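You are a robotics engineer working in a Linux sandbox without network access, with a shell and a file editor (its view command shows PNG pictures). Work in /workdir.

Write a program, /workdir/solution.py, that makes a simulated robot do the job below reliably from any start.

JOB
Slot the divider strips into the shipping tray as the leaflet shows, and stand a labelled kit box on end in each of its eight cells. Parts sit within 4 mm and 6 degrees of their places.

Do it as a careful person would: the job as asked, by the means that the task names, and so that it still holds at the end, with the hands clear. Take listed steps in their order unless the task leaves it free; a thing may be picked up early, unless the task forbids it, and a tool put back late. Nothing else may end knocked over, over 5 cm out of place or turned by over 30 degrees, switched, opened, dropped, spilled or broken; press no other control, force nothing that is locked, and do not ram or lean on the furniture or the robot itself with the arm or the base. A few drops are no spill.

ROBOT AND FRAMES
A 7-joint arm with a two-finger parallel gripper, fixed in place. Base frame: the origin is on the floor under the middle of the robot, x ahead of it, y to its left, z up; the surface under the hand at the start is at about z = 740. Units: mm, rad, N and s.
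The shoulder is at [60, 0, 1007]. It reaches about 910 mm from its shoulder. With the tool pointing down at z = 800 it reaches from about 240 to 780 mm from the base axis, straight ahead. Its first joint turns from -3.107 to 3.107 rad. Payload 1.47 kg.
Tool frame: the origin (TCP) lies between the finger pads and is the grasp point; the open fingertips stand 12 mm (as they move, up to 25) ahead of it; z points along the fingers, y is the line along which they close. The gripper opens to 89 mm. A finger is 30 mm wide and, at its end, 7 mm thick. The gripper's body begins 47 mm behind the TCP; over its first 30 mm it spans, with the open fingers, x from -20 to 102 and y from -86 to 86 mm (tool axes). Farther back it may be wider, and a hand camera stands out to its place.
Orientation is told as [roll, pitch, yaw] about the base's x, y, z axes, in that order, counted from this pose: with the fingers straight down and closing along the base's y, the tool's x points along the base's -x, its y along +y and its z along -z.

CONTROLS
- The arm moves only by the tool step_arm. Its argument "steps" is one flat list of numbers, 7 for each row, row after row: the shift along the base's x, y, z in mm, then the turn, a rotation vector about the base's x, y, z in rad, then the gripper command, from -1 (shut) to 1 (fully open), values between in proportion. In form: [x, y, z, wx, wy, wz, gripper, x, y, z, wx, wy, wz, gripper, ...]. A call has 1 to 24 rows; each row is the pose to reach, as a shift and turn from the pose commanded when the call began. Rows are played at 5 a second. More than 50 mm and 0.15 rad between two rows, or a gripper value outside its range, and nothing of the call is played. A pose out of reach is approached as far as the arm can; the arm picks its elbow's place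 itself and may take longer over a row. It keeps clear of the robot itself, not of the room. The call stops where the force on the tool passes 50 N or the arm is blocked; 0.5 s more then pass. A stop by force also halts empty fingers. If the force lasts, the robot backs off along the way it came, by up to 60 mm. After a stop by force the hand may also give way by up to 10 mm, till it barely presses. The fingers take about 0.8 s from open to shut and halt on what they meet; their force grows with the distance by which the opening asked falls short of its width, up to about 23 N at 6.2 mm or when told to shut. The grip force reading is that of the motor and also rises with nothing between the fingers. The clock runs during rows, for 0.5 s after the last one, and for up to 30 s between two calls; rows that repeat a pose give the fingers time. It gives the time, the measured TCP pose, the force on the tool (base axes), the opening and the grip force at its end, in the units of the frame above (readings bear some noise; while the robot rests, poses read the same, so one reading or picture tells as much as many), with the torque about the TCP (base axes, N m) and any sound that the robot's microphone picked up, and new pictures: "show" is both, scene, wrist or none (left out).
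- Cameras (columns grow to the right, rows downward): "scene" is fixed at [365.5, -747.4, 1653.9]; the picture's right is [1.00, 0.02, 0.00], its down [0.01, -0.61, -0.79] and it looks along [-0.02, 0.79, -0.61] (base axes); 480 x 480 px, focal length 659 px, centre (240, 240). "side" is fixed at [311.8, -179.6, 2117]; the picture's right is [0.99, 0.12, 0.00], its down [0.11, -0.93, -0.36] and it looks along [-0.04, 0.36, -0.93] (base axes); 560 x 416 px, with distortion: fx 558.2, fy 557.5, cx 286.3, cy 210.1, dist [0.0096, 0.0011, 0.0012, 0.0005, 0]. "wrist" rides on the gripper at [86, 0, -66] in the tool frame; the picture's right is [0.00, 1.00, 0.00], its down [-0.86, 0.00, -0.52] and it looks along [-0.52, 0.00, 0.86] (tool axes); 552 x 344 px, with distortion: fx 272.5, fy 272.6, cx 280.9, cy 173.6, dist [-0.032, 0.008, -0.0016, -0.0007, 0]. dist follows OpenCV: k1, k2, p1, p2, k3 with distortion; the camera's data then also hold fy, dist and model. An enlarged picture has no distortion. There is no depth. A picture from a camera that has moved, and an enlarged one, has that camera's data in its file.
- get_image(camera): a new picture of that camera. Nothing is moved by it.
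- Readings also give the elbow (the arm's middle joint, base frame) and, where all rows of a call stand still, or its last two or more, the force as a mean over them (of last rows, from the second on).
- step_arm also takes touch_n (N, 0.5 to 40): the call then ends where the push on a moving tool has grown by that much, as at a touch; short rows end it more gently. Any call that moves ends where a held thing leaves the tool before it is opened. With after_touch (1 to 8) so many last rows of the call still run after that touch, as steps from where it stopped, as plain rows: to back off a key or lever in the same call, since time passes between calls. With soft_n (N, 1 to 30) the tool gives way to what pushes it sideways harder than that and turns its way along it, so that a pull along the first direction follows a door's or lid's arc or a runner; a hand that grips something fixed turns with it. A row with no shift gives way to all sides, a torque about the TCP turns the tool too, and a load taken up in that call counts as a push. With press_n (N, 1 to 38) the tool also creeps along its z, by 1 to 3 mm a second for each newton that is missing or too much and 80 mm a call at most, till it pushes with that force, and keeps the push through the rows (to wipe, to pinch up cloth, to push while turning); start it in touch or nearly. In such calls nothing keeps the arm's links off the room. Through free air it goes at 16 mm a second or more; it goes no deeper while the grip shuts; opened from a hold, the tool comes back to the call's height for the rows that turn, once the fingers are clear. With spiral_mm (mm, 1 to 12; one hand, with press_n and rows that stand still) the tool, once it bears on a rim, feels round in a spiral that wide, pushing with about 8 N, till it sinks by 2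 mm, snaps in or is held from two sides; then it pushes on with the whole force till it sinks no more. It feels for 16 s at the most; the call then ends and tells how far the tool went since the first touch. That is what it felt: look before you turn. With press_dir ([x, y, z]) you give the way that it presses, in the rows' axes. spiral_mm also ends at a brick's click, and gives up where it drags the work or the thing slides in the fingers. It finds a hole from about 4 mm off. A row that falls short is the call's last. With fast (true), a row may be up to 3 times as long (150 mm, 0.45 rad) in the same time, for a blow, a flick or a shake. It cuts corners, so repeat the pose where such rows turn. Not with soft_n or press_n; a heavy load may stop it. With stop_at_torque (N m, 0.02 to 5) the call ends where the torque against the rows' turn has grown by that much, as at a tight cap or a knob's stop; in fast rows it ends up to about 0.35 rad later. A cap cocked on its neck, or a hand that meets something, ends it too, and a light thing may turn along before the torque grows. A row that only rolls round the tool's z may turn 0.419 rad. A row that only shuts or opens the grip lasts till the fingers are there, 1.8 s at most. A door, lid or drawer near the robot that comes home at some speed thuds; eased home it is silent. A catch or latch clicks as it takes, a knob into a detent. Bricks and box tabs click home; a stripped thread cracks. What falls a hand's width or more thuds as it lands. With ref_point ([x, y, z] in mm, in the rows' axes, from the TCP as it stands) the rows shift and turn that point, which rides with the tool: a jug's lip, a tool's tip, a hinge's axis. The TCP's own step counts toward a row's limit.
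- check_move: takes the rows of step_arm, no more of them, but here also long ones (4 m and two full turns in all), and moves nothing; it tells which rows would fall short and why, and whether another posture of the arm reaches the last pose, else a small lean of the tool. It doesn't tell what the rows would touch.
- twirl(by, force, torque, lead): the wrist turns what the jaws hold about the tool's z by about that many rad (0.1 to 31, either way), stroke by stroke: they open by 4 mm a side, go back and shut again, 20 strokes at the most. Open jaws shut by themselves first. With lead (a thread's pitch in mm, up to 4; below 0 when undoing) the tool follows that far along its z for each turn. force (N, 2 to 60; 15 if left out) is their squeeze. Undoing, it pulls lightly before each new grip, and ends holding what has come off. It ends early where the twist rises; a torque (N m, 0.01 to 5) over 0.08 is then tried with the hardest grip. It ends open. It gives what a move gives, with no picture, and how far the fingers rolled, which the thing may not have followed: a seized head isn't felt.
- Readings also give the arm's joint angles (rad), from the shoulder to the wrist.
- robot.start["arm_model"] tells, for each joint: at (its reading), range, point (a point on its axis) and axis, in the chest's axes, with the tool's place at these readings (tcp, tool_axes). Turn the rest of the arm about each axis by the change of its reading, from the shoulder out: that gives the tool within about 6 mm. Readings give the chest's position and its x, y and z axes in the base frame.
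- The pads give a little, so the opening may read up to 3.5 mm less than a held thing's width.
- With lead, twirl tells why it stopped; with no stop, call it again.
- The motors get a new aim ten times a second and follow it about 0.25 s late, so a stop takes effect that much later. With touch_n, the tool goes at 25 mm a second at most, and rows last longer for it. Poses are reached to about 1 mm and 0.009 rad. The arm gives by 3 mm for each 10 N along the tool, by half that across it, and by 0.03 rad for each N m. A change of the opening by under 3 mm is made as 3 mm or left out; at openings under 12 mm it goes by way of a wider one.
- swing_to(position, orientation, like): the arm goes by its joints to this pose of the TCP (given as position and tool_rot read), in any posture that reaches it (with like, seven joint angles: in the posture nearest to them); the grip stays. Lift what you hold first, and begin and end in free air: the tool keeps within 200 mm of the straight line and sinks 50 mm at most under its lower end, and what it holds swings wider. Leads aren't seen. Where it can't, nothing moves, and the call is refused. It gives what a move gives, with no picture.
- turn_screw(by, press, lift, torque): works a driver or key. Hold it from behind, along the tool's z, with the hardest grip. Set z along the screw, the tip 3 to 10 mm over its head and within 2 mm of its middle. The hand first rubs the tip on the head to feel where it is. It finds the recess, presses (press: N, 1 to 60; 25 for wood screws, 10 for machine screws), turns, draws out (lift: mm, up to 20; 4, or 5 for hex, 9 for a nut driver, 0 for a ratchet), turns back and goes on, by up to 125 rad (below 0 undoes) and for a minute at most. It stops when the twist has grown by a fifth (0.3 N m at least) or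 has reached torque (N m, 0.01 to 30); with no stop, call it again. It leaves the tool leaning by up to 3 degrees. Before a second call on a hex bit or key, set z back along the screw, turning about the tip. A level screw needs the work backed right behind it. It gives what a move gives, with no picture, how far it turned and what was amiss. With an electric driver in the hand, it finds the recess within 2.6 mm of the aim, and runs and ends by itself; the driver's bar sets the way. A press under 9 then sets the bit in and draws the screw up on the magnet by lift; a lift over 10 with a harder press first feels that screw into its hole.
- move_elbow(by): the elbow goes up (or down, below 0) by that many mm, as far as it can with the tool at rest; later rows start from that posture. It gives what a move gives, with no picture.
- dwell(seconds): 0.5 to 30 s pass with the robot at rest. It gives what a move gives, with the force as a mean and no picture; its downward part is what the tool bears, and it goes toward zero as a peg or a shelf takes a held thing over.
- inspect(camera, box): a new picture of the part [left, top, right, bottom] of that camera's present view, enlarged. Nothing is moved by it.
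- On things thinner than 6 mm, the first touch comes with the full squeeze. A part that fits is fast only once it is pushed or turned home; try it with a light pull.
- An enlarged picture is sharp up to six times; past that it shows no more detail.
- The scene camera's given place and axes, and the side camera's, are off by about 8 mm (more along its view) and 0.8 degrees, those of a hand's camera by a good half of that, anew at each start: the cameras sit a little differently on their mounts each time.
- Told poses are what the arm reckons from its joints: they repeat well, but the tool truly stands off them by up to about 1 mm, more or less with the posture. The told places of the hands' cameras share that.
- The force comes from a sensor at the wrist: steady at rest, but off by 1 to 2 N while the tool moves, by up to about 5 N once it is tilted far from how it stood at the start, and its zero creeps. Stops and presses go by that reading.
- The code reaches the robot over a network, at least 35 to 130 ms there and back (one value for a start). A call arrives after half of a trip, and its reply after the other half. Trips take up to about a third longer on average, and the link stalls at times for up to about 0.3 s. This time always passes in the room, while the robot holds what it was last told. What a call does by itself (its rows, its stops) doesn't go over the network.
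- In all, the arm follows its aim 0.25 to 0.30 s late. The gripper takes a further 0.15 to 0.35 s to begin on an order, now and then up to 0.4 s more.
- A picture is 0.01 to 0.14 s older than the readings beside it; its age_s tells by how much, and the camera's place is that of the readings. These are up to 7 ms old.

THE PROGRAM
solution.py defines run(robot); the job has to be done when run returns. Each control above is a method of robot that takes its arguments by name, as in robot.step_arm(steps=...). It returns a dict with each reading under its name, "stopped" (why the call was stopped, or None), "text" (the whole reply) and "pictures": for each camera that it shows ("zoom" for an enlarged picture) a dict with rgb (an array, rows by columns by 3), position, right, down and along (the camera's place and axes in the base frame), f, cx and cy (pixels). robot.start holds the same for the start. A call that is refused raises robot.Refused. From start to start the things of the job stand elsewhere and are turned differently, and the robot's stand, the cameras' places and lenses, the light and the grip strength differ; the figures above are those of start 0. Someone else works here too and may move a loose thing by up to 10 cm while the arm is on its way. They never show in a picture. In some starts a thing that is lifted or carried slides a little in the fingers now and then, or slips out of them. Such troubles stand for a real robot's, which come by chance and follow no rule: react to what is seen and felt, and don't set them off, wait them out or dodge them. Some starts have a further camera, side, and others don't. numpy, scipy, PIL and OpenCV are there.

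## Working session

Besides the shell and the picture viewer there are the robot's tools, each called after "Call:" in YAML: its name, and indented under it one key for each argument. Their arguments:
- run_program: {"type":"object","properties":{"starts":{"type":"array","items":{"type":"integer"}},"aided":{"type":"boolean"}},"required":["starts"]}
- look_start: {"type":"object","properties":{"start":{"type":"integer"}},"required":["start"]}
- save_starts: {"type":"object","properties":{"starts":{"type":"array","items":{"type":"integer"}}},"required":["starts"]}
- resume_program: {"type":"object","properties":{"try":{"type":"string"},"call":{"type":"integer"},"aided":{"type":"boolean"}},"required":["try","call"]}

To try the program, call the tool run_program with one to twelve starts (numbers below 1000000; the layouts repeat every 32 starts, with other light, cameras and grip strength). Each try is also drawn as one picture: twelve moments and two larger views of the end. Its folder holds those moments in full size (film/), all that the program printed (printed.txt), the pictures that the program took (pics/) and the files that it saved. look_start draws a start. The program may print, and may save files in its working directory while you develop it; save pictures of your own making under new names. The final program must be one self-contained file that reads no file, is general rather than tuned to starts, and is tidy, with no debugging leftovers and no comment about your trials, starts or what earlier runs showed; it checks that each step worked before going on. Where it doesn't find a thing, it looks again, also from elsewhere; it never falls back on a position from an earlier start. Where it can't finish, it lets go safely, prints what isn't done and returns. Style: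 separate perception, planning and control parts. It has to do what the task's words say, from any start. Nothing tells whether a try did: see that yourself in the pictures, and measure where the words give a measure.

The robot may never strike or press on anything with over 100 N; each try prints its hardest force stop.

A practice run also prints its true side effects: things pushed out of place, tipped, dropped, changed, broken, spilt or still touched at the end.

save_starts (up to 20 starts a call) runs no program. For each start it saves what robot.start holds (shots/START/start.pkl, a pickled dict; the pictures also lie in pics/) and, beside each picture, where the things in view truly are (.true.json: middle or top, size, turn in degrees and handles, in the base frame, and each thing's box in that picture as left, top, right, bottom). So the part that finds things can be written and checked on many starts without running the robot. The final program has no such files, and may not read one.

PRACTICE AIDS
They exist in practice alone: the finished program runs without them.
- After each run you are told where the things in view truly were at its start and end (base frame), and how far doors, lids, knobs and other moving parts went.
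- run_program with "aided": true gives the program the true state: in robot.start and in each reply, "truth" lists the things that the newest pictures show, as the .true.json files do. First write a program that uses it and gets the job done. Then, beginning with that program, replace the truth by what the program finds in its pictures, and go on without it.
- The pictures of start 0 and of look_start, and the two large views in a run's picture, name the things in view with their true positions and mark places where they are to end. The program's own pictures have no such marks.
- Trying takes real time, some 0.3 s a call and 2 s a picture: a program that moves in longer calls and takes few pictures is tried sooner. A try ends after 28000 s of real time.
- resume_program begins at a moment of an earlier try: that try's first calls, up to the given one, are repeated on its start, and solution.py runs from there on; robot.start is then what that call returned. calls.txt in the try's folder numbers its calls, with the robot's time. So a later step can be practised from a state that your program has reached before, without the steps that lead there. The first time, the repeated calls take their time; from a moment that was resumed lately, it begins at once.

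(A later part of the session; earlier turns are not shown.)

```bash
cd /workdir && cat src/27_scene.py src/30_plan.py
```

```text
# ======================================================================================
# Perception: what stands where
# ======================================================================================

def facing_the_robot(tray):
    """Of the tray's two like poses, the one whose front (-y) is toward the robot."""
    return tray if tray[:3, 1] @ (tray[:3, 3] - SHOULDER) > 0 else tray @ HALF_TURN


def like_poses(model, frame):
    """The poses that are as good as this one: a strip may be turned end for end."""
    return [frame] if model is BOX else [frame, frame @ HALF_TURN]


def is_notched(views, frame, blocks):
    """Whether a strip's top edge is broken by slots, as the white one's is."""
    along = np.add.outer((-PITCH, 0, PITCH), np.arange(-16, 16.1, 0.5))
    points = apply(frame, along[..., None] * X + WHITE.size[2] * Z)
    lines = np.vstack([sample(view.channel(GREY), view.project(points)[0])[view.sees(points, blocks).all(axis=1)]
                       for view in views])
    dips = ndimage.uniform_filter1d(lines, 9, axis=1).min(axis=1) / np.percentile(lines, 70, axis=1)
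    trace(f"notch {np.median(dips):.2f}", None)
    return len(dips) > 0 and np.median(dips) < 0.83


def apart_from_each_other(fits, count, support):
    """The things of the best fits, no two of them in one place."""
    things = []
    for fit in sorted(fits, key=lambda fit: -fit.merit):
        thing = Thing(fit.model, fit.frame)
        if fit.holds(support) and not any(thing.overlaps(other) for other in things):
            things.append(thing)
    return things[:count]


class Scene:
    """The tray, the parts seated in it, the loose parts, and the things to keep clear of."""

    def __init__(self, tray):
        self.tray = Thing(TRAY, tray)
        self.seated = []     # the places that are filled
        self.loose = []
        self.fixtures = {}   # the leaflet and the strip holder, by model
        self.footings = []   # points where things were seen to stand on the table

    def target(self, place):
        return self.tray.frame @ place.frame

    def others(self, but=None):
        return [thing for thing in (*self.loose, *self.fixtures.values()) if thing is not but]

    def seat(self, place):
        self.seated.append(place)
        self.tray.model = tray_model(self.seated)

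    def blocks(self, but=None):
        """Everything solid, less one thing."""
        tray = [] if but is self.tray else [block.at(self.tray.frame) for block in self.tray.model.opaque]
        return tray + [thing.block for thing in self.others(but)]

    def lacking(self, model):
        """How many parts of this kind are neither seated nor in sight."""
        known = sum(thing.model is model for thing in (*self.seated, *self.loose))
        return sum(place.model is model for place in PLACES) - known

    def confirm(self, thing, views, ways, support=0.5):
        """Tells whether a thing is near where it is thought to be, and corrects its pose if so."""
        fit = fit_pose(views, thing.model, thing.frame, ways, self.blocks(but=thing))
        trace("confirm", thing, fit)
        if fit.holds(support):
            thing.frame = fit.frame
        return fit.holds(support)

    def gone(self, view, but=None):
        """The loose parts that the view should show and doesn't."""
        missed = []
        for part in self.loose:
            blocks = self.blocks(but=part)
            top = apply(part.frame, part.model.points[seen_from_above(part.model, part.frame, part.model.points)])
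            if part is not but and view.sees(top, blocks).mean() > 0.7:
                fit = fit_pose([view], part.model, part.frame, on_the_level(part.frame, 4, 2), blocks)
                trace("gone?", part, fit)
                missed += [part] * (fit.support < 0.33)
        return missed

    def find_tray(self, views):
        """Finds the tray anew, with what is seated in it."""
        old = self.tray.frame
        blocks = [thing.block for thing in self.others()]
        for rough in find_resting(views, TRAY, pose(TABLE * Z), 6, blocks):
            frame = min(like_poses(TRAY, rough.frame), key=lambda frame: apart(frame, old)[1])
            fit = fit_pose(views, self.tray.model, frame, on_the_level(frame, 5, 2), blocks)
            trace("find tray", self.tray, fit)
            if fit.holds(0.6) and fit.count > 80:
                self.tray.frame = fit.frame
                return True
        return False

    def find_fixture(self, model, views):
        blocks = self.blocks(but=self.fixtures.get(model))
        fits = find_resting(views, model, pose(TABLE * Z), 10, blocks, self._off([self.tray]))
        trace("fixture", None, *fits[:2])
        if fits and fits[0].holds(0.4, 5.0):
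            self.fixtures[model] = Thing(model, fits[0].frame)

    @staticmethod
    def _off(things):
        """A test for points that are neither in nor under the things."""
        return lambda points: ~np.any([thing.block.hides(points, thing.middle + 1e5 * Z)
                                       | thing.block.hides(points, thing.middle - 1e5 * Z) for thing in things], axis=0)

    def find_standing_boxes(self, views):
        fits = find_resting(views, BOX, pose(TABLE * Z), 8 + 4 * self.lacking(BOX), self.blocks(),
                            self._off([self.tray, *self.others()]))
        self.loose += apart_from_each_other(fits, self.lacking(BOX), 0.45)

    def find_standing_strips(self, views):
        wanted = self._off([self.tray, *self.others(but=self.fixtures.get(HOLDER))])
        fits = [fit for model in (WHITE, BEIGE) if self.lacking(model)
                for fit in find_resting(views, model, pose((TABLE + FLOOR) * Z), 30, self.blocks(), wanted)]
        for strip in apart_from_each_other(fits, self.lacking(WHITE) + self.lacking(BEIGE), 0.5):
            strip.model = WHITE if is_notched(views, strip.frame, self.blocks()) else BEIGE
            if self.lacking(strip.model) and self.confirm(strip, views, freedom((18, 2, 0), (0, 0, 1))):
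                self.loose.append(strip)

    def find_loose(self, views):
        """Finds all that stands outside the tray anew."""
        self.loose = []
        self.fixtures.pop(HOLDER, None)
        self.find_fixture(LEAFLET, views)
        if self.lacking(BOX):
            self.find_standing_boxes(views)
        self.find_standing_strips(views)
        self.find_fixture(HOLDER, views)
        corners = np.vstack([thing.block.corners() for thing in (self.tray, *self.others())])
        self.footings += list(corners[corners[:, 2] < TABLE + 3, :2])

    def fit_at(self, place, views):
        """Fits a part where it should sit in the tray, or somewhat above."""
        blocks = self.blocks()
        top = pose(Z * place.model.size[2])
        rough = search_pose(views, place.model, self.target(place), freedom((8, 8, 10), (0, 0, 2), top), 1.5, blocks)
        fit = refine_pose(views, place.model, rough, freedom((8, 8, 10), (2, 4, 3), top), blocks)
        trace("at place", Thing(place.model, self.target(place)), fit)
        return fit

    def miss(self, place, fit):
        """The shift that would bring a part's middle to that of its place."""
        return ((self.target(place) - fit.frame) @ place.model.hull.frame)[:3, 3]

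    def is_seated(self, place, fit):
        miss = self.miss(place, fit)
        return (fit.holds() and np.linalg.norm(miss[:2]) < 5.0 and abs(miss[2]) < 3.7
                and apart(fit.frame, self.target(place))[1] < 4.5 * DEG)


# ======================================================================================
# Planning
# ======================================================================================

TWIST_LIMIT = 155 * DEG


def within_reach(tool, pivot=None):
    """The tool pose, leaned outward about the pivot as far as is needed to reach it."""
    pivot = apply(tool, 40 * Z) if pivot is None else pivot
    axis = unit(np.cross(pivot - SHOULDER, Z))
    for angle in np.arange(0, 50, 0.5) * DEG:
        leaned = turned_about(tool, pivot, axis * angle)
        if spare_reach(leaned) > 0:
            break
    return leaned


def raised(tool, by):
    return within_reach(shifted(tool, by * Z))


def sweep(start, goal, inward=0.0):
    """Tool poses from start to goal round the arm's first axis, wound the way the last joint allows."""
    ends = []
    for tool in (start, goal):
        lean, heading = lean_and_heading(tool)
        angle = bearing(tool[:3, 3])
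        wound = angle + twist(tool)
        ends.append([angle, radius(tool[:3, 3]), tool[2, 3], wound + wrap(heading - wound), *lean])
    count = int(max(apart(start, goal)[0] / 12, abs(ends[1][3] - ends[0][3]) / 0.08)) + 2
    values = np.linspace(*ends, count)
    values[:, 1] -= inward * np.sin(np.linspace(0, np.pi, count))
    return [within_reach(pose(polar(*value[:3]), turn(value[4:]) @ pointing_down(value[3])))
            for value in values[1:-1]] + [goal]


def clearance(points, frames, blocks, most=60.0):
    """The least distance between the blocks and points that are carried through these poses."""
    cloud = np.concatenate([apply(frame, points) for frame in frames])
    for block in blocks:
        corners = block.corners()
        near = cloud[cloud[:, 2] < corners[:, 2].max() + most]
        near = near[((near > corners.min(axis=0) - most) & (near < corners.max(axis=0) + most)).all(axis=1)]
        most = block.distance(near).min(initial=most)
        if most < 0:
            break
    return most


def plan_route(start, goal, points, blocks, margin):
    """Legs from start to goal: up, across at the lowest height that keeps the margin, and down."""
    best, widest = None, 4.0
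    for rise, inward in itertools.product((0, 15, 30, 45, 60, 80, 100, 125, 150, 175, 220, 280), (0, 50, 110)):
        height = goal[2, 3] + rise
        first, last = raised(start, max(height - start[2, 3], 0)), raised(goal, rise)
        across = sweep(first, last, inward)
        room = clearance(points, [first, *across], blocks, margin)
        if room > widest + 1 or room >= margin:
            best, widest = [sweep(start, first), across, sweep(last, goal)], room
        if room >= margin:
            break
    return best


def view_pose(camera_on_tool, point, distance, twisted, pitch):
    """The tool pose that has the point a little above the picture's middle, clear of the fingers."""
    axes = pointing_down(bearing(point) + twisted) @ turn(Y * pitch)
    camera = pose(axes=axes) @ camera_on_tool
    return within_reach(pose(point - apply(camera, (0, -0.09 * distance, distance)), axes), point)


class Grip:
    """A way to take a part by its faces: the tool's pose in the part's frame, and the opening to come with."""

    def __init__(self, tool, opening, cost):
        self.tool, self.opening, self.cost = tool, opening, cost


def grips_of(model):
    """Grips at the top edge, square ones first.

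    A strip is taken off its middle: there the fingers miss the strip that crosses it, and the camera
    sees its near end.
    """
    offset, bite = {BOX: (0.0, 32.0), WHITE: (27.0, 36.0), BEIGE: (34.0, 36.0)}[model]
    grips = []
    for side, pitch, skew in itertools.product((1, -1), range(-28, 29, 4), range(-24, 25, 2)):
        for gap, less, cost in ((16, 0, 0), (9, 0, 6), (9, 12, 30)):
            height = model.size[2] - bite + less + fingertips(model.size[1])
            square = pose((side * offset, 0, height), pointing_down(0 if side > 0 else np.pi))
            tool = turned_about(square, apply(square, 15 * Z), (skew * X + pitch * Y) * DEG)
            opening = int(model.size[1] + gap + abs(skew) // 4 * 2)
            grips.append(Grip(tool, opening, cost + abs(pitch) + 2 * abs(skew) + 10 * (skew != 0)))
    return grips


def bite_of(model, hold):
    """How far the fingertips reach over the top edge of a held part."""
    return model.size[2] - apply(inverse(hold), fingertips(model.size[1]) * Z)[2]


def is_square(hold):
    """Whether the part lies flat between the pads and hangs about straight down."""
    return abs(hold[2, 1]) < 2 * DEG and hold[2, 2] < -np.cos(18 * DEG)


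def placing_pose(model, target, hold, tray):
    """The tool pose that brings a held part to the target, and what speaks against it.

    The camera sees the tray best from outside its rim.
    """
    options = []
    for frame in like_poses(model, target):
        tool = frame @ inverse(hold)
        inward = tool[:3, 0] @ (tray[:3, 3] - target[:3, 3]) > 20
        options.append((frame, 5 * inward + abs(twist(tool)) + 100 * (abs(twist(tool)) > TWIST_LIMIT)))
    return min(options, key=lambda option: option[1])


def choose_grip(scene, part, place):
    """The best grip that the arm reaches and that has room, or None."""
    grips = []
    for grip in grips_of(part.model):
        tool = part.frame @ grip.tool
        if min(spare_reach(tool), spare_reach(shifted(tool, 25 * Z))) > 1 and abs(twist(tool)) < TWIST_LIMIT:
            grip.cost += placing_pose(part.model, scene.target(place), inverse(grip.tool), scene.tray.frame)[1]
            grip.cost += 0.5 * abs(twist(tool))
            grips.append(grip)
    blocks = scene.blocks(but=part)
    for grip in sorted(grips, key=lambda grip: grip.cost)[:300]:
        approach = [shifted(part.frame @ grip.tool, rise * Z) for rise in (0, 30)]
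        if clearance(hand_points(grip.opening), approach, blocks, 2.0) >= 2.0:
            return grip
    return None


def choose_part(scene, place):
    """The loose part that is easiest to take for this place, with its grip."""
    options = [(part, choose_grip(scene, part, place)) for part in scene.loose if part.model is place.model]
    options = [(part, grip) for part, grip in options if grip]
    return min(options, key=lambda option: option[1].cost + radius(option[0].middle) / 20, default=(None, None))


def free_spot(scene, box):
    """An upright pose for a box on a clear part of the table, well within reach and near where it is."""
    table = cv2.convexHull(np.float32(scene.footings))
    blocks = scene.blocks(but=box) + [scene.tray.block]
    start = box.frame[:3, 3]
    spots = [start + (x, y, 0) for x, y in itertools.product(range(-400, 401, 20), repeat=2)]
    spots = [spot for spot in spots
             if 380 < radius(spot) < 670 and cv2.pointPolygonTest(table, tuple(spot[:2]), True) > 45]
    for margin, spot in itertools.product((45.0, 22.0), sorted(spots, key=lambda spot: np.linalg.norm(spot - start))):
        frame = level_pose(*spot[:2], TABLE, yaw_of(box.frame) + bearing(spot) - bearing(start))
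        if clearance(BOX.skin, [frame], blocks, margin) >= margin:
            return frame
    return None


def entry_height(scene, place):
    """How far above its place a part is when it enters, and when it is clear of all that is in the tray."""
    tops = [TRAY_SIZE[2]] + [other.block.corners()[:, 2].max() for other in scene.seated]
    return max(top for top in tops if top < BOX.size[2]) - place.frame[2, 3], max(tops) - place.frame[2, 3]


def release_offset(scene, place, hold):
    """Where to let go, from the place (tray's axes): beside a seated box only the fingertips have room."""
    sides = [np.sign(other.frame[1, 3] - place.frame[1, 3]) for other in scene.seated
             if other.model is place.model is BOX and apart(other.frame, place.frame)[0] < 1.1 * PITCH]
    if not sides:
        return -2.0 * Z
    return np.array([0, -0.5 * sum(sides), bite_of(BOX, hold) + 16 * abs(hold[0, 2]) - 6.5])
```

```bash
cd /workdir && cat src/40_control.py src/50_job.py
```

```text
# ======================================================================================
# Control
# ======================================================================================

class Trouble(Exception):
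    """A step didn't go as planned."""


class Arm:
    """Moves the tool through poses and works the gripper."""

    ROW_TIME, ROW_TURN, ROWS = 0.2, 0.14, 20

    def __init__(self, robot):
        self.robot = robot
        self.reading = robot.start
        self.asked_opening = robot.start["opening"]

    @property
    def tool(self):
        spin = Rotation.from_euler("xyz", self.reading["tool_rot"]).as_matrix()
        return pose(self.reading["position"], spin @ pointing_down(np.pi))

    @property
    def opening(self):
        return self.reading["opening"]

    def _call(self, control, **arguments):
        """Makes a call; tells whether it ended early at a touch that was asked for."""
        try:
            self.reading = control(**arguments)
        except self.robot.Refused as refusal:
            raise Trouble(f"a move was refused: {refusal}") from refusal
        stopped = self.reading["stopped"]
        if stopped and not ("touch_n" in arguments and "as was asked" in stopped):
            raise Trouble(f"the arm {stopped}")
        return bool(stopped)

    def _play(self, rows, **options):
        start, steps = self.tool, []
        for row in rows:
            steps += [*(row[:3, 3] - start[:3, 3]), *rotvec_of(row[:3, :3] @ start[:3, :3].T),
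                      np.clip(2 * self.asked_opening / FULL_OPENING - 1, -1, 1)]
        touched = self._call(self.robot.step_arm, steps=[float(value) for value in steps], **options)
        if not touched and "press_n" not in options and np.any(np.array(apart(self.tool, rows[-1])) > (6.0, 0.05)):
            raise Trouble("the arm fell short of its goal")
        return touched

    def follow(self, path, speed=200.0, touch=None):
        """Goes through tool poses, easing in and out; with `touch` (N) it tells whether it ended at a touch."""
        path = [self.tool, *path]
        lengths = [max(np.divide(apart(a, b), (speed * self.ROW_TIME, self.ROW_TURN))) for a, b in zip(path, path[1:])]
        marks = np.concatenate([[0], np.cumsum(np.maximum(lengths, 1e-6))])
        places = interp1d(marks, np.array(path)[:, :3, 3], axis=0)
        turns = Slerp(marks, Rotation.from_matrix(np.array(path)[:, :3, :3]))
        cuts = np.linspace(0, marks[-1], int(marks[-1] // self.ROWS) + 2)
        for begin, end in zip(cuts, cuts[1:]):
            count = int(np.ceil(end - begin))
            paces = np.ones(count) if touch else np.r_[0.3, 0.7, np.ones(count - 1), 0.6, 0.2, 0]
            stops = np.minimum(begin + (end - begin) * np.cumsum(paces) / paces.sum(), end)
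            rows = [pose(place, axes) for place, axes in zip(places(stops), turns(stops).as_matrix())]
            if self._play(rows, **({"touch_n": touch} if touch else {})):
                return True
        return False

    def move(self, goal, **how):
        return self.follow([goal], **how)

    def settle(self, goal):
        """Goes to a pose and takes out most of what the arm misses it by."""
        for share in (1.0, 0.6, 0.6):
            distance, angle = apart(self.tool, goal)
            if distance < 0.55 and angle < 0.005:
                break
            miss = inverse(self.tool) @ goal
            share = share if distance > 1.5 else 0.6
            self.move(nudged(self.tool, share * np.r_[miss[:3, 3], rotvec_of(miss)]), speed=80.0)

    def drag(self, shift, force):
        """Presses down on what the fingers touch and draws it along."""
        count = int(np.linalg.norm(shift) / 6) + 2
        self._play([self.tool] * 4, press_n=force, press_dir=[0, 0, -1])
        self._play([shifted(self.tool, share * shift) for share in [*np.linspace(0, 1, count + 1)[1:], 1]],
                   press_n=force, press_dir=[0, 0, -1])

    def grip(self, opening):
        self.asked_opening = opening
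        self._play([self.tool])

    @property
    def askew(self):
        """Whether the elbow has drifted out of the arm's upright plane."""
        return abs(self.reading["joint angles"][2]) > 0.35

    def swing(self, goal):
        """Goes by the joints to a pose in free air, and has the elbow in the arm's plane there."""
        joints = self.reading["joint angles"]
        spin = Rotation.from_matrix(goal[:3, :3] @ pointing_down(np.pi).T)
        like = [bearing(goal[:3, 3]), joints[1], 0, joints[3], 0, joints[5], -twist(goal)]
        self._call(self.robot.swing_to, position=goal[:3, 3].tolist(), orientation=spin.as_euler("xyz").tolist(),
                   like=[float(angle) for angle in like])


class Cameras:
    """Takes views with the hand's camera and with the fixed one."""

    def __init__(self, robot, arm):
        self.robot, self.arm = robot, arm
        self.mount = np.eye(4)   # how the hand's camera sits, from its told pose
        self.offset = None       # the move from the fixed camera's told pose to its true one, once known
        self.first = {name: View(robot.start["pictures"][name], np.eye(4)) for name in ("wrist", "scene")}
        self.on_tool = inverse(arm.tool) @ self.first["wrist"].told

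    def near(self):
        reply = self.robot.inspect(camera="wrist", box=[0, 0, *self.first["wrist"].rgb.shape[1::-1]])
        fingers = [block.grown(0.5).at(self.arm.tool) for block in finger_blocks(self.arm.opening + 2)]
        return View(reply["pictures"]["zoom"], self.mount, fingers)

    def afar(self, point, span=380.0):
        """An enlarged view from the fixed camera, `span` mm wide round a point."""
        arm, whole = self.arm, self.first["scene"]
        offset = np.eye(4) if self.offset is None else self.offset
        pixel, depth = whole.project(apply(inverse(offset), point))
        size = np.array(whole.rgb.shape[1::-1])
        half = int(min(span * whole.focal / depth, *size) / 2)
        middle = np.clip(pixel.astype(int), half, size - half)
        reply = self.robot.inspect(camera="scene", box=np.r_[middle - half, middle + half].tolist())
        hand = [block.at(arm.tool) for block in finger_blocks(arm.opening) + body_blocks(arm.opening)]
        view = View(reply["pictures"]["zoom"], np.eye(4), hand + arm_blocks(arm.tool, arm.reading["elbow"]))
        view.mount = inverse(view.told) @ offset @ view.told
        return view

    def both(self, point):
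        """The hand's view and, if the fixed camera's pose is known well, its view of a point."""
        return [self.near()] + ([] if self.offset is None else [self.afar(point)])


# ======================================================================================
# The job
# ======================================================================================

class Packer:
    """Fills the tray's places one by one, and takes stock anew whenever a step goes amiss."""

    TRIES = 3

    def __init__(self, robot):
        self.arm = Arm(robot)
        self.cameras = Cameras(robot, self.arm)
        overview = self.cameras.first["scene"]
        self.work_bearing = bearing(overview.on_level(overview.centre, TABLE))
        self.scene, self.lost_at = None, None
        self.held, self.hold = None, None   # the part in the fingers, and its pose in the tool frame

    # ---- getting about and looking ----

    def travel(self, goal, margin=20.0):
        """Goes to a tool pose on a route that is clear of all that is known."""
        points = hand_points(int(max(self.arm.opening, self.arm.asked_opening)))
        if self.held:
            points = np.vstack([points, apply(self.hold, self.held.model.skin)])
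        blocks = self.scene.blocks(but=self.held) if self.scene else []
        legs = plan_route(self.arm.tool, goal, points, blocks, margin)
        if not legs:
            raise Trouble("there is no clear route")
        for leg in legs:
            if np.any(np.array(apart(self.arm.tool, leg[-1])) > (1.5, 0.01)):
                self.arm.follow(leg, speed=140.0 if self.held else 230.0)

    def look_at(self, point, twisted=90, pitch=0.3, distance=300.0):
        """A view of a point from high enough to be clear of the leaflet."""
        self.travel(view_pose(self.cameras.on_tool, point, distance, twisted * DEG, pitch))
        return self.cameras.near()

    def look_along(self, reach, half_angle, twisted=90):
        """Views along an arc over the table."""
        leftmost = min(self.work_bearing + half_angle * DEG, MAST_BEARING - 8 * DEG * (reach > 600))
        angles = np.linspace(self.work_bearing - half_angle * DEG, leftmost, 7)
        if bearing(self.arm.tool[:3, 3]) > self.work_bearing:
            angles = angles[::-1]
        return [self.look_at(polar(angle, reach, TABLE + 110), twisted) for angle in angles]

    def look_around(self, point):
        """Views of one spot from all sides."""
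        spot = polar(min(bearing(point), MAST_BEARING - 10 * DEG), np.clip(radius(point), 400, 720), TABLE + 80)
        return [self.look_at(spot, twisted, pitch) for twisted, pitch in ((140, 0.0), (90, 0.5), (0, 0.0), (-90, -0.2))]

    def straighten_arm(self):
        self.arm.asked_opening = FULL_OPENING
        self.arm.follow(sweep(self.arm.tool, raised(self.arm.tool, max(TABLE + 370 - self.arm.tool[2, 3], 0))))
        self.arm.swing(pose(polar(self.work_bearing, 450, TABLE + 370), pointing_down(self.work_bearing + 90 * DEG)))

    def calibrate(self, views):
        """Finds the tray, and from more views of it how the camera sits on the hand."""
        fits = [fit for view in views for fit in find_resting([view], TRAY, pose(TABLE * Z), 3)]
        fits = [fit_pose([fit.matches[0][0]], TRAY, fit.frame, freedom((8, 8, 18), (0, 0, 1)), grain=2.0)
                for fit in fits if fit.matches]
        best = max(fits, key=lambda fit: fit.merit, default=None)
        trace("first tray", None, best)
        if not best or not best.holds(0.4, 9.0):
            raise Trouble("the tray wasn't found")
        tray = best.frame
        views += self.look_around(tray[:3, 3])
        for _ in range(2):
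            result = calibrate_mount(views, tray)
            if not result:
                raise Trouble("the tray wasn't seen well enough")
            self.cameras.mount, tray = result
        trace(f"mount {self.cameras.mount[:3, 3]} {rotvec_of(self.cameras.mount) / DEG} tray {tray[:3, 3]}", None)
        self.scene = Scene(facing_the_robot(tray))

    def take_stock(self):
        """Looks the table over; where things are missing, looks again from other places."""
        self.straighten_arm()
        views = []
        for reach, half_angle, twisted in ((560, 60, 90), (700, 50, 90), (420, 80, 60)):
            views += self.look_along(reach, half_angle, twisted)
            if not self.scene:
                with contextlib.suppress(Trouble):
                    self.calibrate(views)
            elif not self.scene.find_tray(views):
                continue
            if not self.scene:
                continue
            self.work_bearing = bearing(self.scene.tray.middle)
            for place in PLACES:
                if place not in self.scene.seated and self.scene.is_seated(place, self.scene.fit_at(place, views)):
                    self.scene.seat(place)
            self.scene.find_loose(views)
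            if self.cameras.offset is None:
                view = self.cameras.afar(self.scene.tray.middle, 440.0)
                self.cameras.offset = calibrate_fixed(view, self.scene.tray, self.scene.blocks(but=self.scene.tray))
                trace(f"offset {None if self.cameras.offset is None else self.cameras.offset.tolist()}", None)
            trace("stock " + str([(t.model.name[:5], *np.round(t.middle[:2]).tolist()) for t in self.scene.others()]), None)
            if LEAFLET in self.scene.fixtures and not any(map(self.scene.lacking, (WHITE, BEIGE, BOX))):
                return
            if self.lost_at is not None:
                self.look_around(self.lost_at)
                self.cameras.afar(self.lost_at * (1, 1, 0) + 780 * Z, 600)
                raise SystemError("fallen part")
        if not self.scene:
            raise Trouble("the tray wasn't found")

    # ---- taking a part ----

    def pick(self, part, grip):
        arm, scene = self.arm, self.scene
        arm.asked_opening = 70
        self.travel(raised(part.frame @ grip.tool, 70 if part.model is BOX else 115), margin=12.0)
        view = self.cameras.near()
        if not scene.confirm(part, [view], on_the_level(part.frame, 9, 4)) or scene.gone(view, but=part):
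            raise Trouble(f"the {part.model.name} or a part near it isn't where it was")
        arm.asked_opening = grip.opening
        arm.follow(sweep(arm.tool, raised(part.frame @ grip.tool, 40)), speed=120.0)
        if arm.move(part.frame @ grip.tool, touch=4.0):
            raise Trouble(f"the fingers met something on their way to the {part.model.name}")
        if not scene.confirm(part, [self.cameras.near()], freedom((6, 3, 1), (0.5, 0.5, 2)), support=0.35):
            raise Trouble(f"the {part.model.name} isn't between the fingers")
        arm.grip(0)
        if not -3.0 < arm.opening - part.model.size[1] < 6.0:
            raise Trouble(f"the fingers didn't close on the {part.model.name}")
        self.held, self.hold = part, inverse(arm.tool) @ part.frame
        arm.move(raised(arm.tool, 12 if part.model is BOX else 24), speed=50.0)
        self.measure_hold(self.cameras.both(part.middle), roll=4 + abs(grip.tool[1, 2]) / DEG)

    def measure_hold(self, views, roll=1.0):
        """Finds how the part now sits in the fingers; it may have slid or turned between the pads."""
        part = self.held
        if self.arm.opening < part.model.size[1] - 3.0:
            raise Trouble(f"the {part.model.name} slipped out of the fingers")
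        part.frame = self.arm.tool @ self.hold
        pads = pose(apply(inverse(self.hold), 12 * Z))
        near = fit_pose(views, part.model, part.frame, freedom((3, 1.4, 3), (roll, 1.5, 0.7), pads))
        rough = search_pose(views, part.model, part.frame, freedom((12, 0, 14), (roll, 14, 0), pads), 2.5)
        far = fit_pose(views, part.model, rough, freedom((3, 1.4, 6), (1, 1.5, 0.7), pads))
        trace("hold", part, near, far)
        fit = far if far.count > 1.05 * near.count else near
        if not fit.holds(0.35, 3.0):
            raise Trouble(f"the {part.model.name} wasn't made out in the fingers")
        part.frame, self.hold = fit.frame, inverse(self.arm.tool) @ fit.frame

    def let_go(self):
        self.arm.grip(max(self.arm.opening + 5.5, 16))
        self.held = None
        self.arm.move(raised(self.arm.tool, 35), speed=50.0)

    def set_down(self):
        """Stands the held box on a clear spot from which it can be taken squarely."""
        box = self.held
        spot = free_spot(self.scene, box)
        if spot is None:
            raise Trouble("there is no room to set the box down")
        self.travel(shifted(spot, 14 * Z) @ inverse(self.hold), margin=10.0)
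        self.measure_hold(self.cameras.both(spot[:3, 3] + 75 * Z), roll=4.0)
        self.arm.move(shifted(spot, 6 * Z) @ inverse(self.hold), speed=60.0)
        self.arm.move(shifted(spot, -2 * Z) @ inverse(self.hold), speed=10.0, touch=3.0)
        self.arm.grip(self.arm.opening + 10)
        self.let_go()
        box.frame = spot

    # ---- putting it in its place ----

    def tool_for(self, place, offset):
        """The tool pose that has the held part at an offset (tray's axes) from its place."""
        tray = self.scene.tray.frame
        frame, _ = placing_pose(place.model, tray @ place.frame, self.hold, tray)
        return shifted(frame, tray[:3, :3] @ offset) @ inverse(self.hold)

    def sight_tray(self, views):
        return self.scene.confirm(self.scene.tray, views, on_the_level(self.scene.tray.frame, 6, 2), support=0.55)

    def follow_tray(self):
        """Looks for the tray round where it was, with the part still in the fingers."""
        views = []
        for twisted in (90, 0, -90)[::1 if twist(self.arm.tool) > 0 else -1]:
            heading = bearing(self.scene.tray.middle) + twisted * DEG
            tool = pose(np.r_[self.scene.tray.middle[:2], TABLE + 400], pointing_down(heading)) @ pose(70 * X)
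            self.travel(within_reach(tool))
            views.append(self.cameras.near())
            views[-1].screens.append(self.held.model.hull.at(self.arm.tool @ self.hold))
        self.held.frame = self.arm.tool @ self.hold
        if not self.scene.find_tray(views):
            raise Trouble("the tray isn't where it was")

    def line_up(self, place, height):
        """Measures the hold and the tray and brings the part over its place; tells whether the tray was there."""
        for _ in range(3):
            views = self.cameras.both((self.scene.tray.middle + self.arm.tool[:3, 3] - 50 * Z) / 2)
            self.measure_hold(views)
            if not self.sight_tray(views):
                return False
            goal = within_reach(self.tool_for(place, np.r_[release_offset(self.scene, place, self.hold)[:2], height]))
            distance, angle = apart(self.arm.tool, goal)
            self.arm.settle(goal)
            if distance < 4 and angle < 1.5 * DEG:
                break
        return True

    def insert(self, place):
        entry, clear = entry_height(self.scene, place)
        offset = release_offset(self.scene, place, self.hold)
        for nudge in ((0, 0), (0, 0), (0, 0), (1.2, 0), (-1.2, 0), (0, 1.2), (0, -1.2)):
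            self.travel(within_reach(self.tool_for(place, (clear + 22) * Z)))
            if not self.line_up(place, clear + 22):
                self.follow_tray()
                continue
            if self.arm.move(self.tool_for(place, np.r_[offset[:2], entry + 5]), touch=5.0):
                continue
            if not self.line_up(place, entry + 5):
                continue
            aside = release_offset(self.scene, place, self.hold) + place.frame[:3, :2] @ nudge
            self.arm.settle(self.tool_for(place, np.r_[aside[:2], entry + 5]))
            self.arm.move(self.tool_for(place, aside), touch=6.0)
            left = (self.arm.tool @ self.hold)[2, 3] - self.scene.target(place)[2, 3]
            trace(f"left {left:.1f}", None)
            if left < (bite_of(BOX, self.hold) + 10 if place.model is BOX else 5):
                self.held.frame = self.scene.target(place)
                self.let_go()
                return
        raise Trouble(f"the {place.model.name} didn't go into its place")

    def measure_at(self, place):
        """Looks from above and from the front how a part sits in its place."""
        arm, scene = self.arm, self.scene
        arm.asked_opening = FULL_OPENING
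        arm.move(raised(arm.tool, TABLE + 240 + 20 * (place.model is BOX) - arm.tool[2, 3]))
        views = [self.cameras.near()]
        aside = arm.tool[:3, 1] * np.sign(arm.tool[:3, 1] @ (SHOULDER - arm.tool[:3, 3]))
        arm.move(within_reach(shifted(arm.tool, 70 * aside + 10 * Z)))
        views.append(self.cameras.near())
        if arm.askew:
            arm.swing(arm.tool)
        scene.confirm(scene.tray, views, on_the_level(scene.tray.frame, 6, 2), support=0.4)
        return scene.fit_at(place, views)

    def centre(self, box, shift):
        """Slides a box within its cell, with the shut fingers on its top."""
        arm = self.arm
        way = np.sign(shift @ box[:3, 0])
        arm.grip(0)
        arm.move(pose(apply(box, -25 * way * X + (BOX.size[2] + fingertips(0) + 12) * Z), arm.tool[:3, :3]))
        arm.move(shifted(arm.tool, -18 * Z), speed=10.0, touch=3.0)
        arm.drag((shift @ box[:3, 0] + 1.5 * way) * box[:3, 0], 5.0)
        arm.move(raised(arm.tool, 20), speed=50.0)

    def check(self, part, place):
        """Makes sure that the part sits in its place, a box near the middle of its cell."""
        self.scene.loose.remove(part)
        fit = self.measure_at(place)
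        for _ in range(3):
            shift = self.scene.miss(place, fit)
            if not (place.model is BOX and fit.holds() and 2.6 < np.linalg.norm(shift[:2]) < 7 and abs(shift @ fit.frame[:3, 0]) > 1):
                break
            self.centre(fit.frame, shift)
            fit = self.measure_at(place)
        if not self.scene.is_seated(place, fit):
            raise Trouble(f"the {place.model.name} doesn't sit in its place")
        self.scene.seat(place)

    def fill(self, place):
        for _ in range(3):
            part, grip = choose_part(self.scene, place)
            if not part:
                raise Trouble(f"no {place.model.name} is there to be taken")
            trace(f"--- place {PLACES.index(place)} from {part.middle} grip cost {grip.cost:.0f} open {grip.opening}", None)
            self.pick(part, grip)
            if part.model is not BOX or is_square(self.hold) and bite_of(BOX, self.hold) > 17:
                self.insert(place)
                self.check(part, place)
                return
            self.set_down()
        raise Trouble(f"no square grip on the {place.model.name} was found")

    def free_hand(self):
        """After trouble: lets go of what the fingers hold, where that is safe."""
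        if self.held and self.arm.opening > self.held.model.size[1] - 3.0:
            if self.held.model is BOX:
                self.set_down()
            else:
                self.arm.move(shifted(self.arm.tool, (TABLE + 40 - self.arm.tool[2, 3]) * Z), touch=4.0)
                self.let_go()
        elif self.arm.asked_opening == 0:
            self.lost_at = self.arm.tool[:3, 3]
            self.let_go()
        self.held = None

    def pack(self):
        stale = True
        for place in PLACES:
            for _ in range(self.TRIES):
                try:
                    if stale:
                        self.free_hand()
                        self.take_stock()
                    stale = False
                    if place not in self.scene.seated:
                        self.fill(place)
                    break
                except Trouble as trouble:
                    print(f"Looking again: {trouble}.")
                    stale = True
            else:
                print("NOT DONE from place", PLACES.index(place))
                return
        print("DONE")


def run(robot):
    Packer(robot).pack()
```

```bash
cd /workdir && cat dev/harness.py dev/trace.py dev/ed.py dev/off.py dev/sum.sh; ls; ls runs 2>/dev/null | tail -40
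```

```text
import pickle as _pk, traceback as _tb, time as _tm, copy as _cp
_MODELS = {m.name: m for m in (BOX, WHITE, BEIGE, LEAFLET, HOLDER)}
def _snap(p):
    if p is None or not getattr(p, 'scene', None): return None
    s = p.scene
    return _cp.deepcopy(dict(mount=p.cameras.mount, offset=p.cameras.offset, tray=s.tray.frame, seated=[PLACES.index(x) for x in s.seated],
                loose=[(t.model.name, t.frame) for t in s.loose], fixtures=[(t.model.name, t.frame) for t in s.fixtures.values()],
                footings=np.array(s.footings), bearing=p.work_bearing, hold=p.hold, asked=p.arm.asked_opening,
                held=s.loose.index(p.held) if p.held in s.loose else None))
def _restore(p, d):
    p.cameras.mount, p.cameras.offset, p.work_bearing = d['mount'], d['offset'], d['bearing']
    s = p.scene = Scene(d['tray'])
    for k in d['seated']: s.seat(PLACES[k])
    s.loose = [Thing(_MODELS[n], f) for n, f in d['loose']]
    s.fixtures = {_MODELS[n]: Thing(_MODELS[n], f) for n, f in d['fixtures']}
    s.footings = list(d['footings']); p.hold = d['hold']; p.arm.asked_opening = d['asked']
    p.held = None if d['held'] is None else s.loose[d['held']]
class _Rec:
    def __init__(s, r):
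        s._r = r; s.start = r.start; s.Refused = r.Refused; s.packer = None; s.hook = None; s.truth = []
        s.log = [('start', {}, s._strip(r.start))]
    def _strip(s, rep):
        d = dict(rep); d['pictures'] = {k: {a: b for a, b in v.items() if a != 'rgb'} for k, v in rep.get('pictures', {}).items()}
        return d
    def __getattr__(s, name):
        def call(**kw):
            s.log[-1][2]['state'] = _snap(s.packer)
            if s.hook: kw = s.hook(name, kw)
            rep = getattr(s._r, name)(**kw)
            s.log.append((name, kw, s._strip(rep)))
            if rep.get('truth') and rep.get('pictures'): s.truth = rep['truth']
            if 'position' in rep and name != 'inspect':
                print('  #%d t%.0f' % (len(s.log) - 1, rep['t']), rep['position'], rep['tool_rot'], rep['contact_force'], rep['opening'], (rep['stopped'] or '')[11:60], *[l for l in rep['text'].split('\n') if l.startswith(('heard', 'out of'))])
            return rep
        return call
def run(robot):
    rec = _Rec(robot)
    np.set_printoptions(precision=2, suppress=True, linewidth=200)
    g = globals()
    try:
        if 'RESUME' in g:
            folder, call = RESUME
            old = _pk.load(open(f'/workdir/runs/{folder}/log.pkl', 'rb'))
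            rec.start = _pk.load(open(f'/workdir/runs/{folder}/first.pkl', 'rb'))
            p = Packer(rec)
            rec.log = old[:call + 1]
            for n, k, r in rec.log: r['earlier'] = True
            p.arm.reading = [r for n, k, r in rec.log if n != 'inspect' and 'position' in r][-1]
            _restore(p, old[call][2]['state'])
        else:
            p = Packer(rec)
        _pk.dump(rec.start, open('first.pkl', 'wb'))
        rec.packer = p
        if 'experiment' in g: experiment(p, rec)
        else: p.pack()
    except Exception:
        print('CRASH', _tb.format_exc())
    rec.log[-1][2]['state'] = _snap(rec.packer)
    _pk.dump(rec.log, open('log.pkl', 'wb'))
    import resource; print('cpu', _tm.process_time(), 'MB', resource.getrusage(0).ru_maxrss // 1024)
    print(' ' * 3000)


def trace(tag, thing, *fits):
    out = []
    for f in fits:
        if f is None: continue
        d = f.frame if thing is None else inverse(thing.frame) @ f.frame
        out.append('%s s%.2f n%d d%.1f [%s]' % (f.model.name[:5], f.support, f.count, f.doubt, ' '.join('%.1f' % v for v in np.r_[d[:3, 3], rotvec_of(d) / DEG])))
    print(tag, ' | '.join(out))
def sub(f,*pairs):
    import glob
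    f=glob.glob('/workdir/src/'+f+'*')[0] if f[0].isdigit() else f
    s=open(f).read()
    for a,b in zip(pairs[::2],pairs[1::2]):
        if isinstance(a,tuple):
            i=s.index(a[0]); j=s.index(a[1],i) if a[1] else len(s); s=s[:i]+b+s[j:]
        else:
            assert s.count(a)==1,(f,a,s.count(a)); s=s.replace(a,b)
    open(f,'w').write(s)
exec(open('/workdir/dev/util.py').read())
import types, time
_h=open('/workdir/dev/harness.py').read(); exec(_h[:_h.index('class _Rec')])
class Run:
    def __init__(s,d):
        s.d=d='/workdir/runs/'+d; s.log=pickle.load(open(d+'/log.pkl','rb'))
        files=sorted(glob.glob(d+'/pics/*zoom.png'),key=lambda f:int(os.path.basename(f).split('_')[0]))
        s.shots=[k for k,(n,kw,r) in enumerate(s.log) if n=='inspect' and not r.get('earlier')]
        s.files=dict(zip(s.shots[::-1],files[::-1]))
    def state(s,k):
        return next(r['state'] for n,kw,r in s.log[k:] if r.get('state'))
    def packer(s,k):
        p=types.SimpleNamespace(cameras=types.SimpleNamespace(),arm=types.SimpleNamespace()); _restore(p,s.state(k)); return p
    def reading(s,k): return [r for n,kw,r in s.log[:k+1] if n!='inspect' and 'position' in r][-1]
    def view(s,k):
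        st=s.state(len(s.log)-1); n,kw,r=s.log[k]; last=s.reading(k); tool=tool_of(last)
        pic=dict(r['pictures']['zoom'],rgb=np.array(Image.open(s.files[k]).convert('RGB')))
        if kw['camera']=='wrist': v=View(pic,st['mount'],[b.grown(.5).at(tool) for b in finger_blocks(last['opening']+2)])
        else:
            v=View(pic,np.eye(4),[b.at(tool) for b in finger_blocks(last['opening'])+body_blocks(last['opening'])]+arm_blocks(tool,last['elbow']))
            v.mount=inverse(v.told)@st['offset']@v.told
        v.call,v.truth,v.cam=k,r.get('truth',[]),kw['camera']; return v
    def views(s,a,b=10**6): return [s.view(k) for k in s.shots if a<=k<=b]
def show(ims,cols=2,out='/workdir/viz/a.png',scale=1):
    h=max(i.shape[0] for i in ims); w=max(i.shape[1] for i in ims); rows=-(-len(ims)//cols)
    M=np.zeros((rows*h,cols*w,3),np.uint8)
    for k,i in enumerate(ims): M[k//cols*h:k//cols*h+i.shape[0],k%cols*w:k%cols*w+i.shape[1]]=i
    Image.fromarray(cv2.resize(M,None,fx=scale,fy=scale,interpolation=cv2.INTER_AREA)).save(out)
#!/bin/bash
cd /workdir; for d in runs/$1_*; do echo "== ${d#runs/}"; grep -nE "Looking again|DONE|CRASH|^cpu|heard|left the tool|^[A-Za-z]*Error|Not done" $d/printed.txt | cut -c1-${2:-190}; done
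__pycache__
build.sh
dev
mont.py
pics
runs
shots
solution.py
src
start0
viz
009_start1
009_start3
009_start4
009_start5
009_start6
009_start7
009_start8
009_start9
010_start1
010_start12
010_start16
010_start8
011_start4
012_start4
013_start4
014_start4
015_start4
016_start4
017_start4
018_start4
019_start4
020_start4
021_start32
021_start33
021_start34
021_start35
021_start36
021_start37
021_start38
021_start39
021_start40
021_start41
021_start42
021_start43
022_start4
023_start4
024_start4
025_start4
026_start4
027_start4
```

```bash
cd /workdir && cat dev/exp4.py dev/exp6.py; cat dev/final.py dev/slides.py
```

```text
RESUME = ('011_start4', 183)
def seen(p, rec, tag, at):
    p.cameras.afar(at, 300)
    t = [t for t in rec.truth if t['tilt'] > 10]
    print('H', tag, [(x['centre'], x['yaw'], x['tilt'], x['foot_top_z']) for x in t], p.arm.reading['contact_force'])
    return t
def experiment(p, rec):
    """Lay a box flat right of the holder, then roll it up."""
    arm = p.arm
    part, grip = choose_part(p.scene, PLACES[5])
    grip.tool = shifted(grip.tool, -12 * Z)
    p.pick(part, grip)
    spot = level_pose(775, -60, TABLE + 3, -45 * DEG)
    p.travel(shifted(spot, 30 * Z) @ inverse(p.hold))
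    edge = apply(spot, -21 * Y)
    arm.follow([turned_about(spot, edge, spot[:3, 0] * a * DEG) @ inverse(p.hold) for a in range(0, 50, 5)], speed=80.)
    arm.grip(89)
    arm.move(arm.tool @ pose(-60 * Z))
    p.held = None; p.scene.loose.remove(part)
    arm.move(shifted(arm.tool, 80 * Z))
    at = np.array([690, -70, 780.])
    for roll, squeeze, push in ((13, 0, 0.3), (17, 0, 0.3), (20, 0, 0.15)):
        try: attempt(p, rec, at, roll * DEG, squeeze, push)
        except Trouble as e: print('H', e)
        arm.asked_opening = 89
        arm.move(shifted(arm.tool, 70 * Z))
        t = seen(p, rec, 'after', at)[0]
        if t['foot_top_z'][1] > 830:
            base = level_pose(*t['centre'][:2], TABLE, -135 * DEG)
            tool = base @ pose((0, 0, 98), pointing_down(0))
            p.travel(shifted(tool, 100 * Z)); arm.move(tool); arm.grip(0)
            arm.follow([shifted(turned_about(tool, apply(base, 21 * Y), -base[:3, 0] * a * DEG), 2 * Z + a * 0.3 * base[:3, 1]) for a in range(0, 36, 5)], speed=80.)
            arm.grip(89); arm.move(raised(arm.tool, 50))
def attempt(p, rec, at, roll, squeeze, push):
    arm = p.arm
    t = seen(p, rec, 'flat', at)[0]
    base = level_pose(*t['centre'][:2], TABLE, (t['yaw'] - 90) * DEG) @ pose(-49 * Y)
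    vb = 42 - 88.8 * np.sin(roll)
    tool = turned_about(pose((0, 98 - 44.4, vb + fingertips(88.8)), pointing_down(0)), np.array([0, 98., vb]), -roll * X)
    p.travel(base @ shifted(tool, (0, 5, 50)))
    arm.move(base @ shifted(tool, (0, 5, 5)), touch=4.)
    arm.move(base @ shifted(tool, (0, -3, 5)), touch=4.)
    arm._play([arm.tool] * 5, press_n=13., press_dir=[0, 0, -1])
    edge = apply(base, -3 * Y)
    arm.asked_opening = 89 - squeeze
    start = arm.tool
    at_angle = lambda a: shifted(turned_about(start, edge, base[:3, 0] * a * DEG), -base[:3, 1] * min(a, 30) * push)
    for _ in range(8):
        a0 = apart(start, arm.tool)[1] / DEG
        if a0 > 77: break
        a1 = min(a0 + 30, 80)
        off = arm.tool[:3, 3] - at_angle(a0)[:3, 3]
        try: arm._play([shifted(at_angle(a), off) for a in np.linspace(a0, a1, int((a1 - a0) / 1.7) + 2)[1:]], press_n=13., press_dir=[0, 0, -1])
        except Trouble as e: print('H', str(e)[:50])
        seen(p, rec, f'roll {apart(start, arm.tool)[1] / DEG:.0f} {arm.opening}', at)
    arm.move(shifted(arm.tool, -30 * base[:3, 1] + 12 * Z), speed=30.)
    seen(p, rec, 'end', at)
    arm.move(arm.tool @ pose(-30 * Z), speed=30.)


RESUME = ('011_start4', 26)
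def seen(p, rec, tag, at):
    p.cameras.afar(at, 400)
    t = [t for t in rec.truth if t['tilt'] > 10 and 'strip' in t['name']]
    print('H', tag, [(x['centre'], x['yaw'], x['tilt'], x['foot_top_z']) for x in t], p.arm.reading['contact_force'], p.arm.opening)
    return t
def experiment(p, rec):
    arm = p.arm
    part, grip = choose_part(p.scene, PLACES[0])
    p.pick(part, grip)
    spot = p.scene.tray.frame @ pose((0, 52, FLOOR + 4))
    spot = placing_pose(WHITE, spot, p.hold, spot)[0]
    p.travel(within_reach(shifted(spot, 90 * Z) @ inverse(p.hold)))
    spot = turned_about(spot, spot[:3, 3], p.scene.tray.frame[:3, 0] * 15 * DEG)
    arm.move(shifted(spot, 80 * Z) @ inverse(p.hold))
    arm.move(spot @ inverse(p.hold), touch=4.)
    arm.grip(40); arm.move(arm.tool @ pose(-60 * Z)); p.held = None; p.scene.loose.remove(part)
    arm.asked_opening = 89
    arm.move(shifted(arm.tool, 80 * Z))
    at = spot[:3, 3]
    for trial in range(3):
        p.cameras.near(); t = [t for t in rec.truth if 'white' in t['name']][0]; print('H', t)
        base = level_pose(*t['centre'][:2], t['foot_top_z'][0], t['yaw'] * DEG)
        if abs(twist(base @ pose(axes=pointing_down(0)))) > 2: base = base @ HALF_TURN
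        if trial == 2: base = base @ pose(25 * X)
        flat = pose((0, 0.4, fingertips(88.8)), pointing_down(0))
        rolled = lambda a, d: base @ shifted(turned_about(flat, np.array([0, -44., 0]), a * DEG * X), d)
        p.travel(rolled(6, (0, -4, 100)))
        arm.move(rolled(6, (0, -4, 12)), touch=4.)
        arm.move(rolled(6, (0, -4, -4)), speed=8., touch=2.)
        arm._play([arm.tool] * 3, press_n=3., press_dir=[0, 0, -1])
        dz = arm.tool[2, 3] - rolled(6, (0, 0, 0))[2, 3]; print('H dz', dz)
        arm.follow([rolled(6, (0, -4, dz + 2)), rolled(6, (0, 1, dz + 2)), rolled(0, (0, 4, dz + 1.3))], speed=4.)
        arm._play([arm.tool] * 4, press_n=2., press_dir=[0, 0, -1])
        p.cameras.near()
        try: arm.grip(85)
        except Trouble as e: print('H', e)
        seen(p, rec, 'pinched', at)
        with contextlib.suppress(Trouble): arm.move(shifted(arm.tool, 30 * Z), speed=40.)
        p.cameras.near(); print('H lifted', [t for t in rec.truth if 'white' in t['name']], arm.opening)
        arm.move(shifted(arm.tool, -29 * Z - 5 * base[:3, 1]), touch=3.)
        arm.grip(89)
        arm.move(shifted(arm.tool, 100 * Z), speed=60.)
exec(open('/workdir/dev/util.py').read())
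def plainlog(d): return pickle.load(open(f'/workdir/runs/{d}/log.pkl','rb'))
if __name__=='__main__':
  for d in sys.argv[1:]:
    log=plainlog(d)
    T=[r['truth'] for n,k,r in log if r.get('truth')][-1]
    if d==sys.argv[1]: print(T[0]); print(T[-1]); print([t for t in T if 'box' in t['name']][0])
    tr=[t for t in T if 'tray' in t['name']][0]; F=tpose(tr)
    print(d,' '.join('(%.1f %.1f %.1f)'%tuple(apply(inverse(F),t['centre'])) for t in T if 'box' in t['name'] or 'divider' in t['name']))
import sys; sys.path.insert(0,'/workdir/dev')
a=sys.argv[1:]; 
from final import *
# true in-hand motion of the held part, from the aided logs
for d in sorted(x.split('/')[-2] for p in a for x in glob.glob(f'/workdir/runs/{p}*/log.pkl')):
    log=plainlog(d); last=log[0][2]; ref=None; out=[]; picks=0
    for k,(n,kw,r) in enumerate(log):
        if n!='inspect' and 'position' in r:
            last=r
            if r.get('stopped') and 'left the tool' in r['stopped']: out.append(f'p{picks} #{k} OUT z{r["position"][2]:.0f} dt{r["t"]-t0:.0f}')
            shut=n=='step_arm' and kw['steps'][-1]<-0.95
            if n=='step_arm' and not shut: ref=None
            elif shut and ref is None and seen:
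                T=tool_of(r); c=[t for t in seen if 'box' in t['name'] or 'divider' in t['name']]
                if not c: continue
                t=min(c,key=lambda t:np.linalg.norm(np.array(t['centre'])-apply(T,55*Z)))
                ref=apply(inverse(T),t['centre']); name=t['name']; picks+=1; t0=r['t']; z0=T[2,3]
        if r.get('truth') and r['pictures']:
            seen=r['truth']
            if ref is not None:
                T=tool_of(last); c=[apply(inverse(T),t['centre']) for t in seen if t['name']==name]
                if c:
                    p=min(c,key=lambda p:np.linalg.norm(p-ref))
                    if 2.2<np.linalg.norm(p-ref)<60: out.append(f'p{picks}{name[0]} #{k} dt{last["t"]-t0:.0f} dz{T[2,3]-z0:.0f} {np.round(p-ref).astype(int)}'); ref=p
    print(d,'picks',picks,'; '.join(out[:8]))
```

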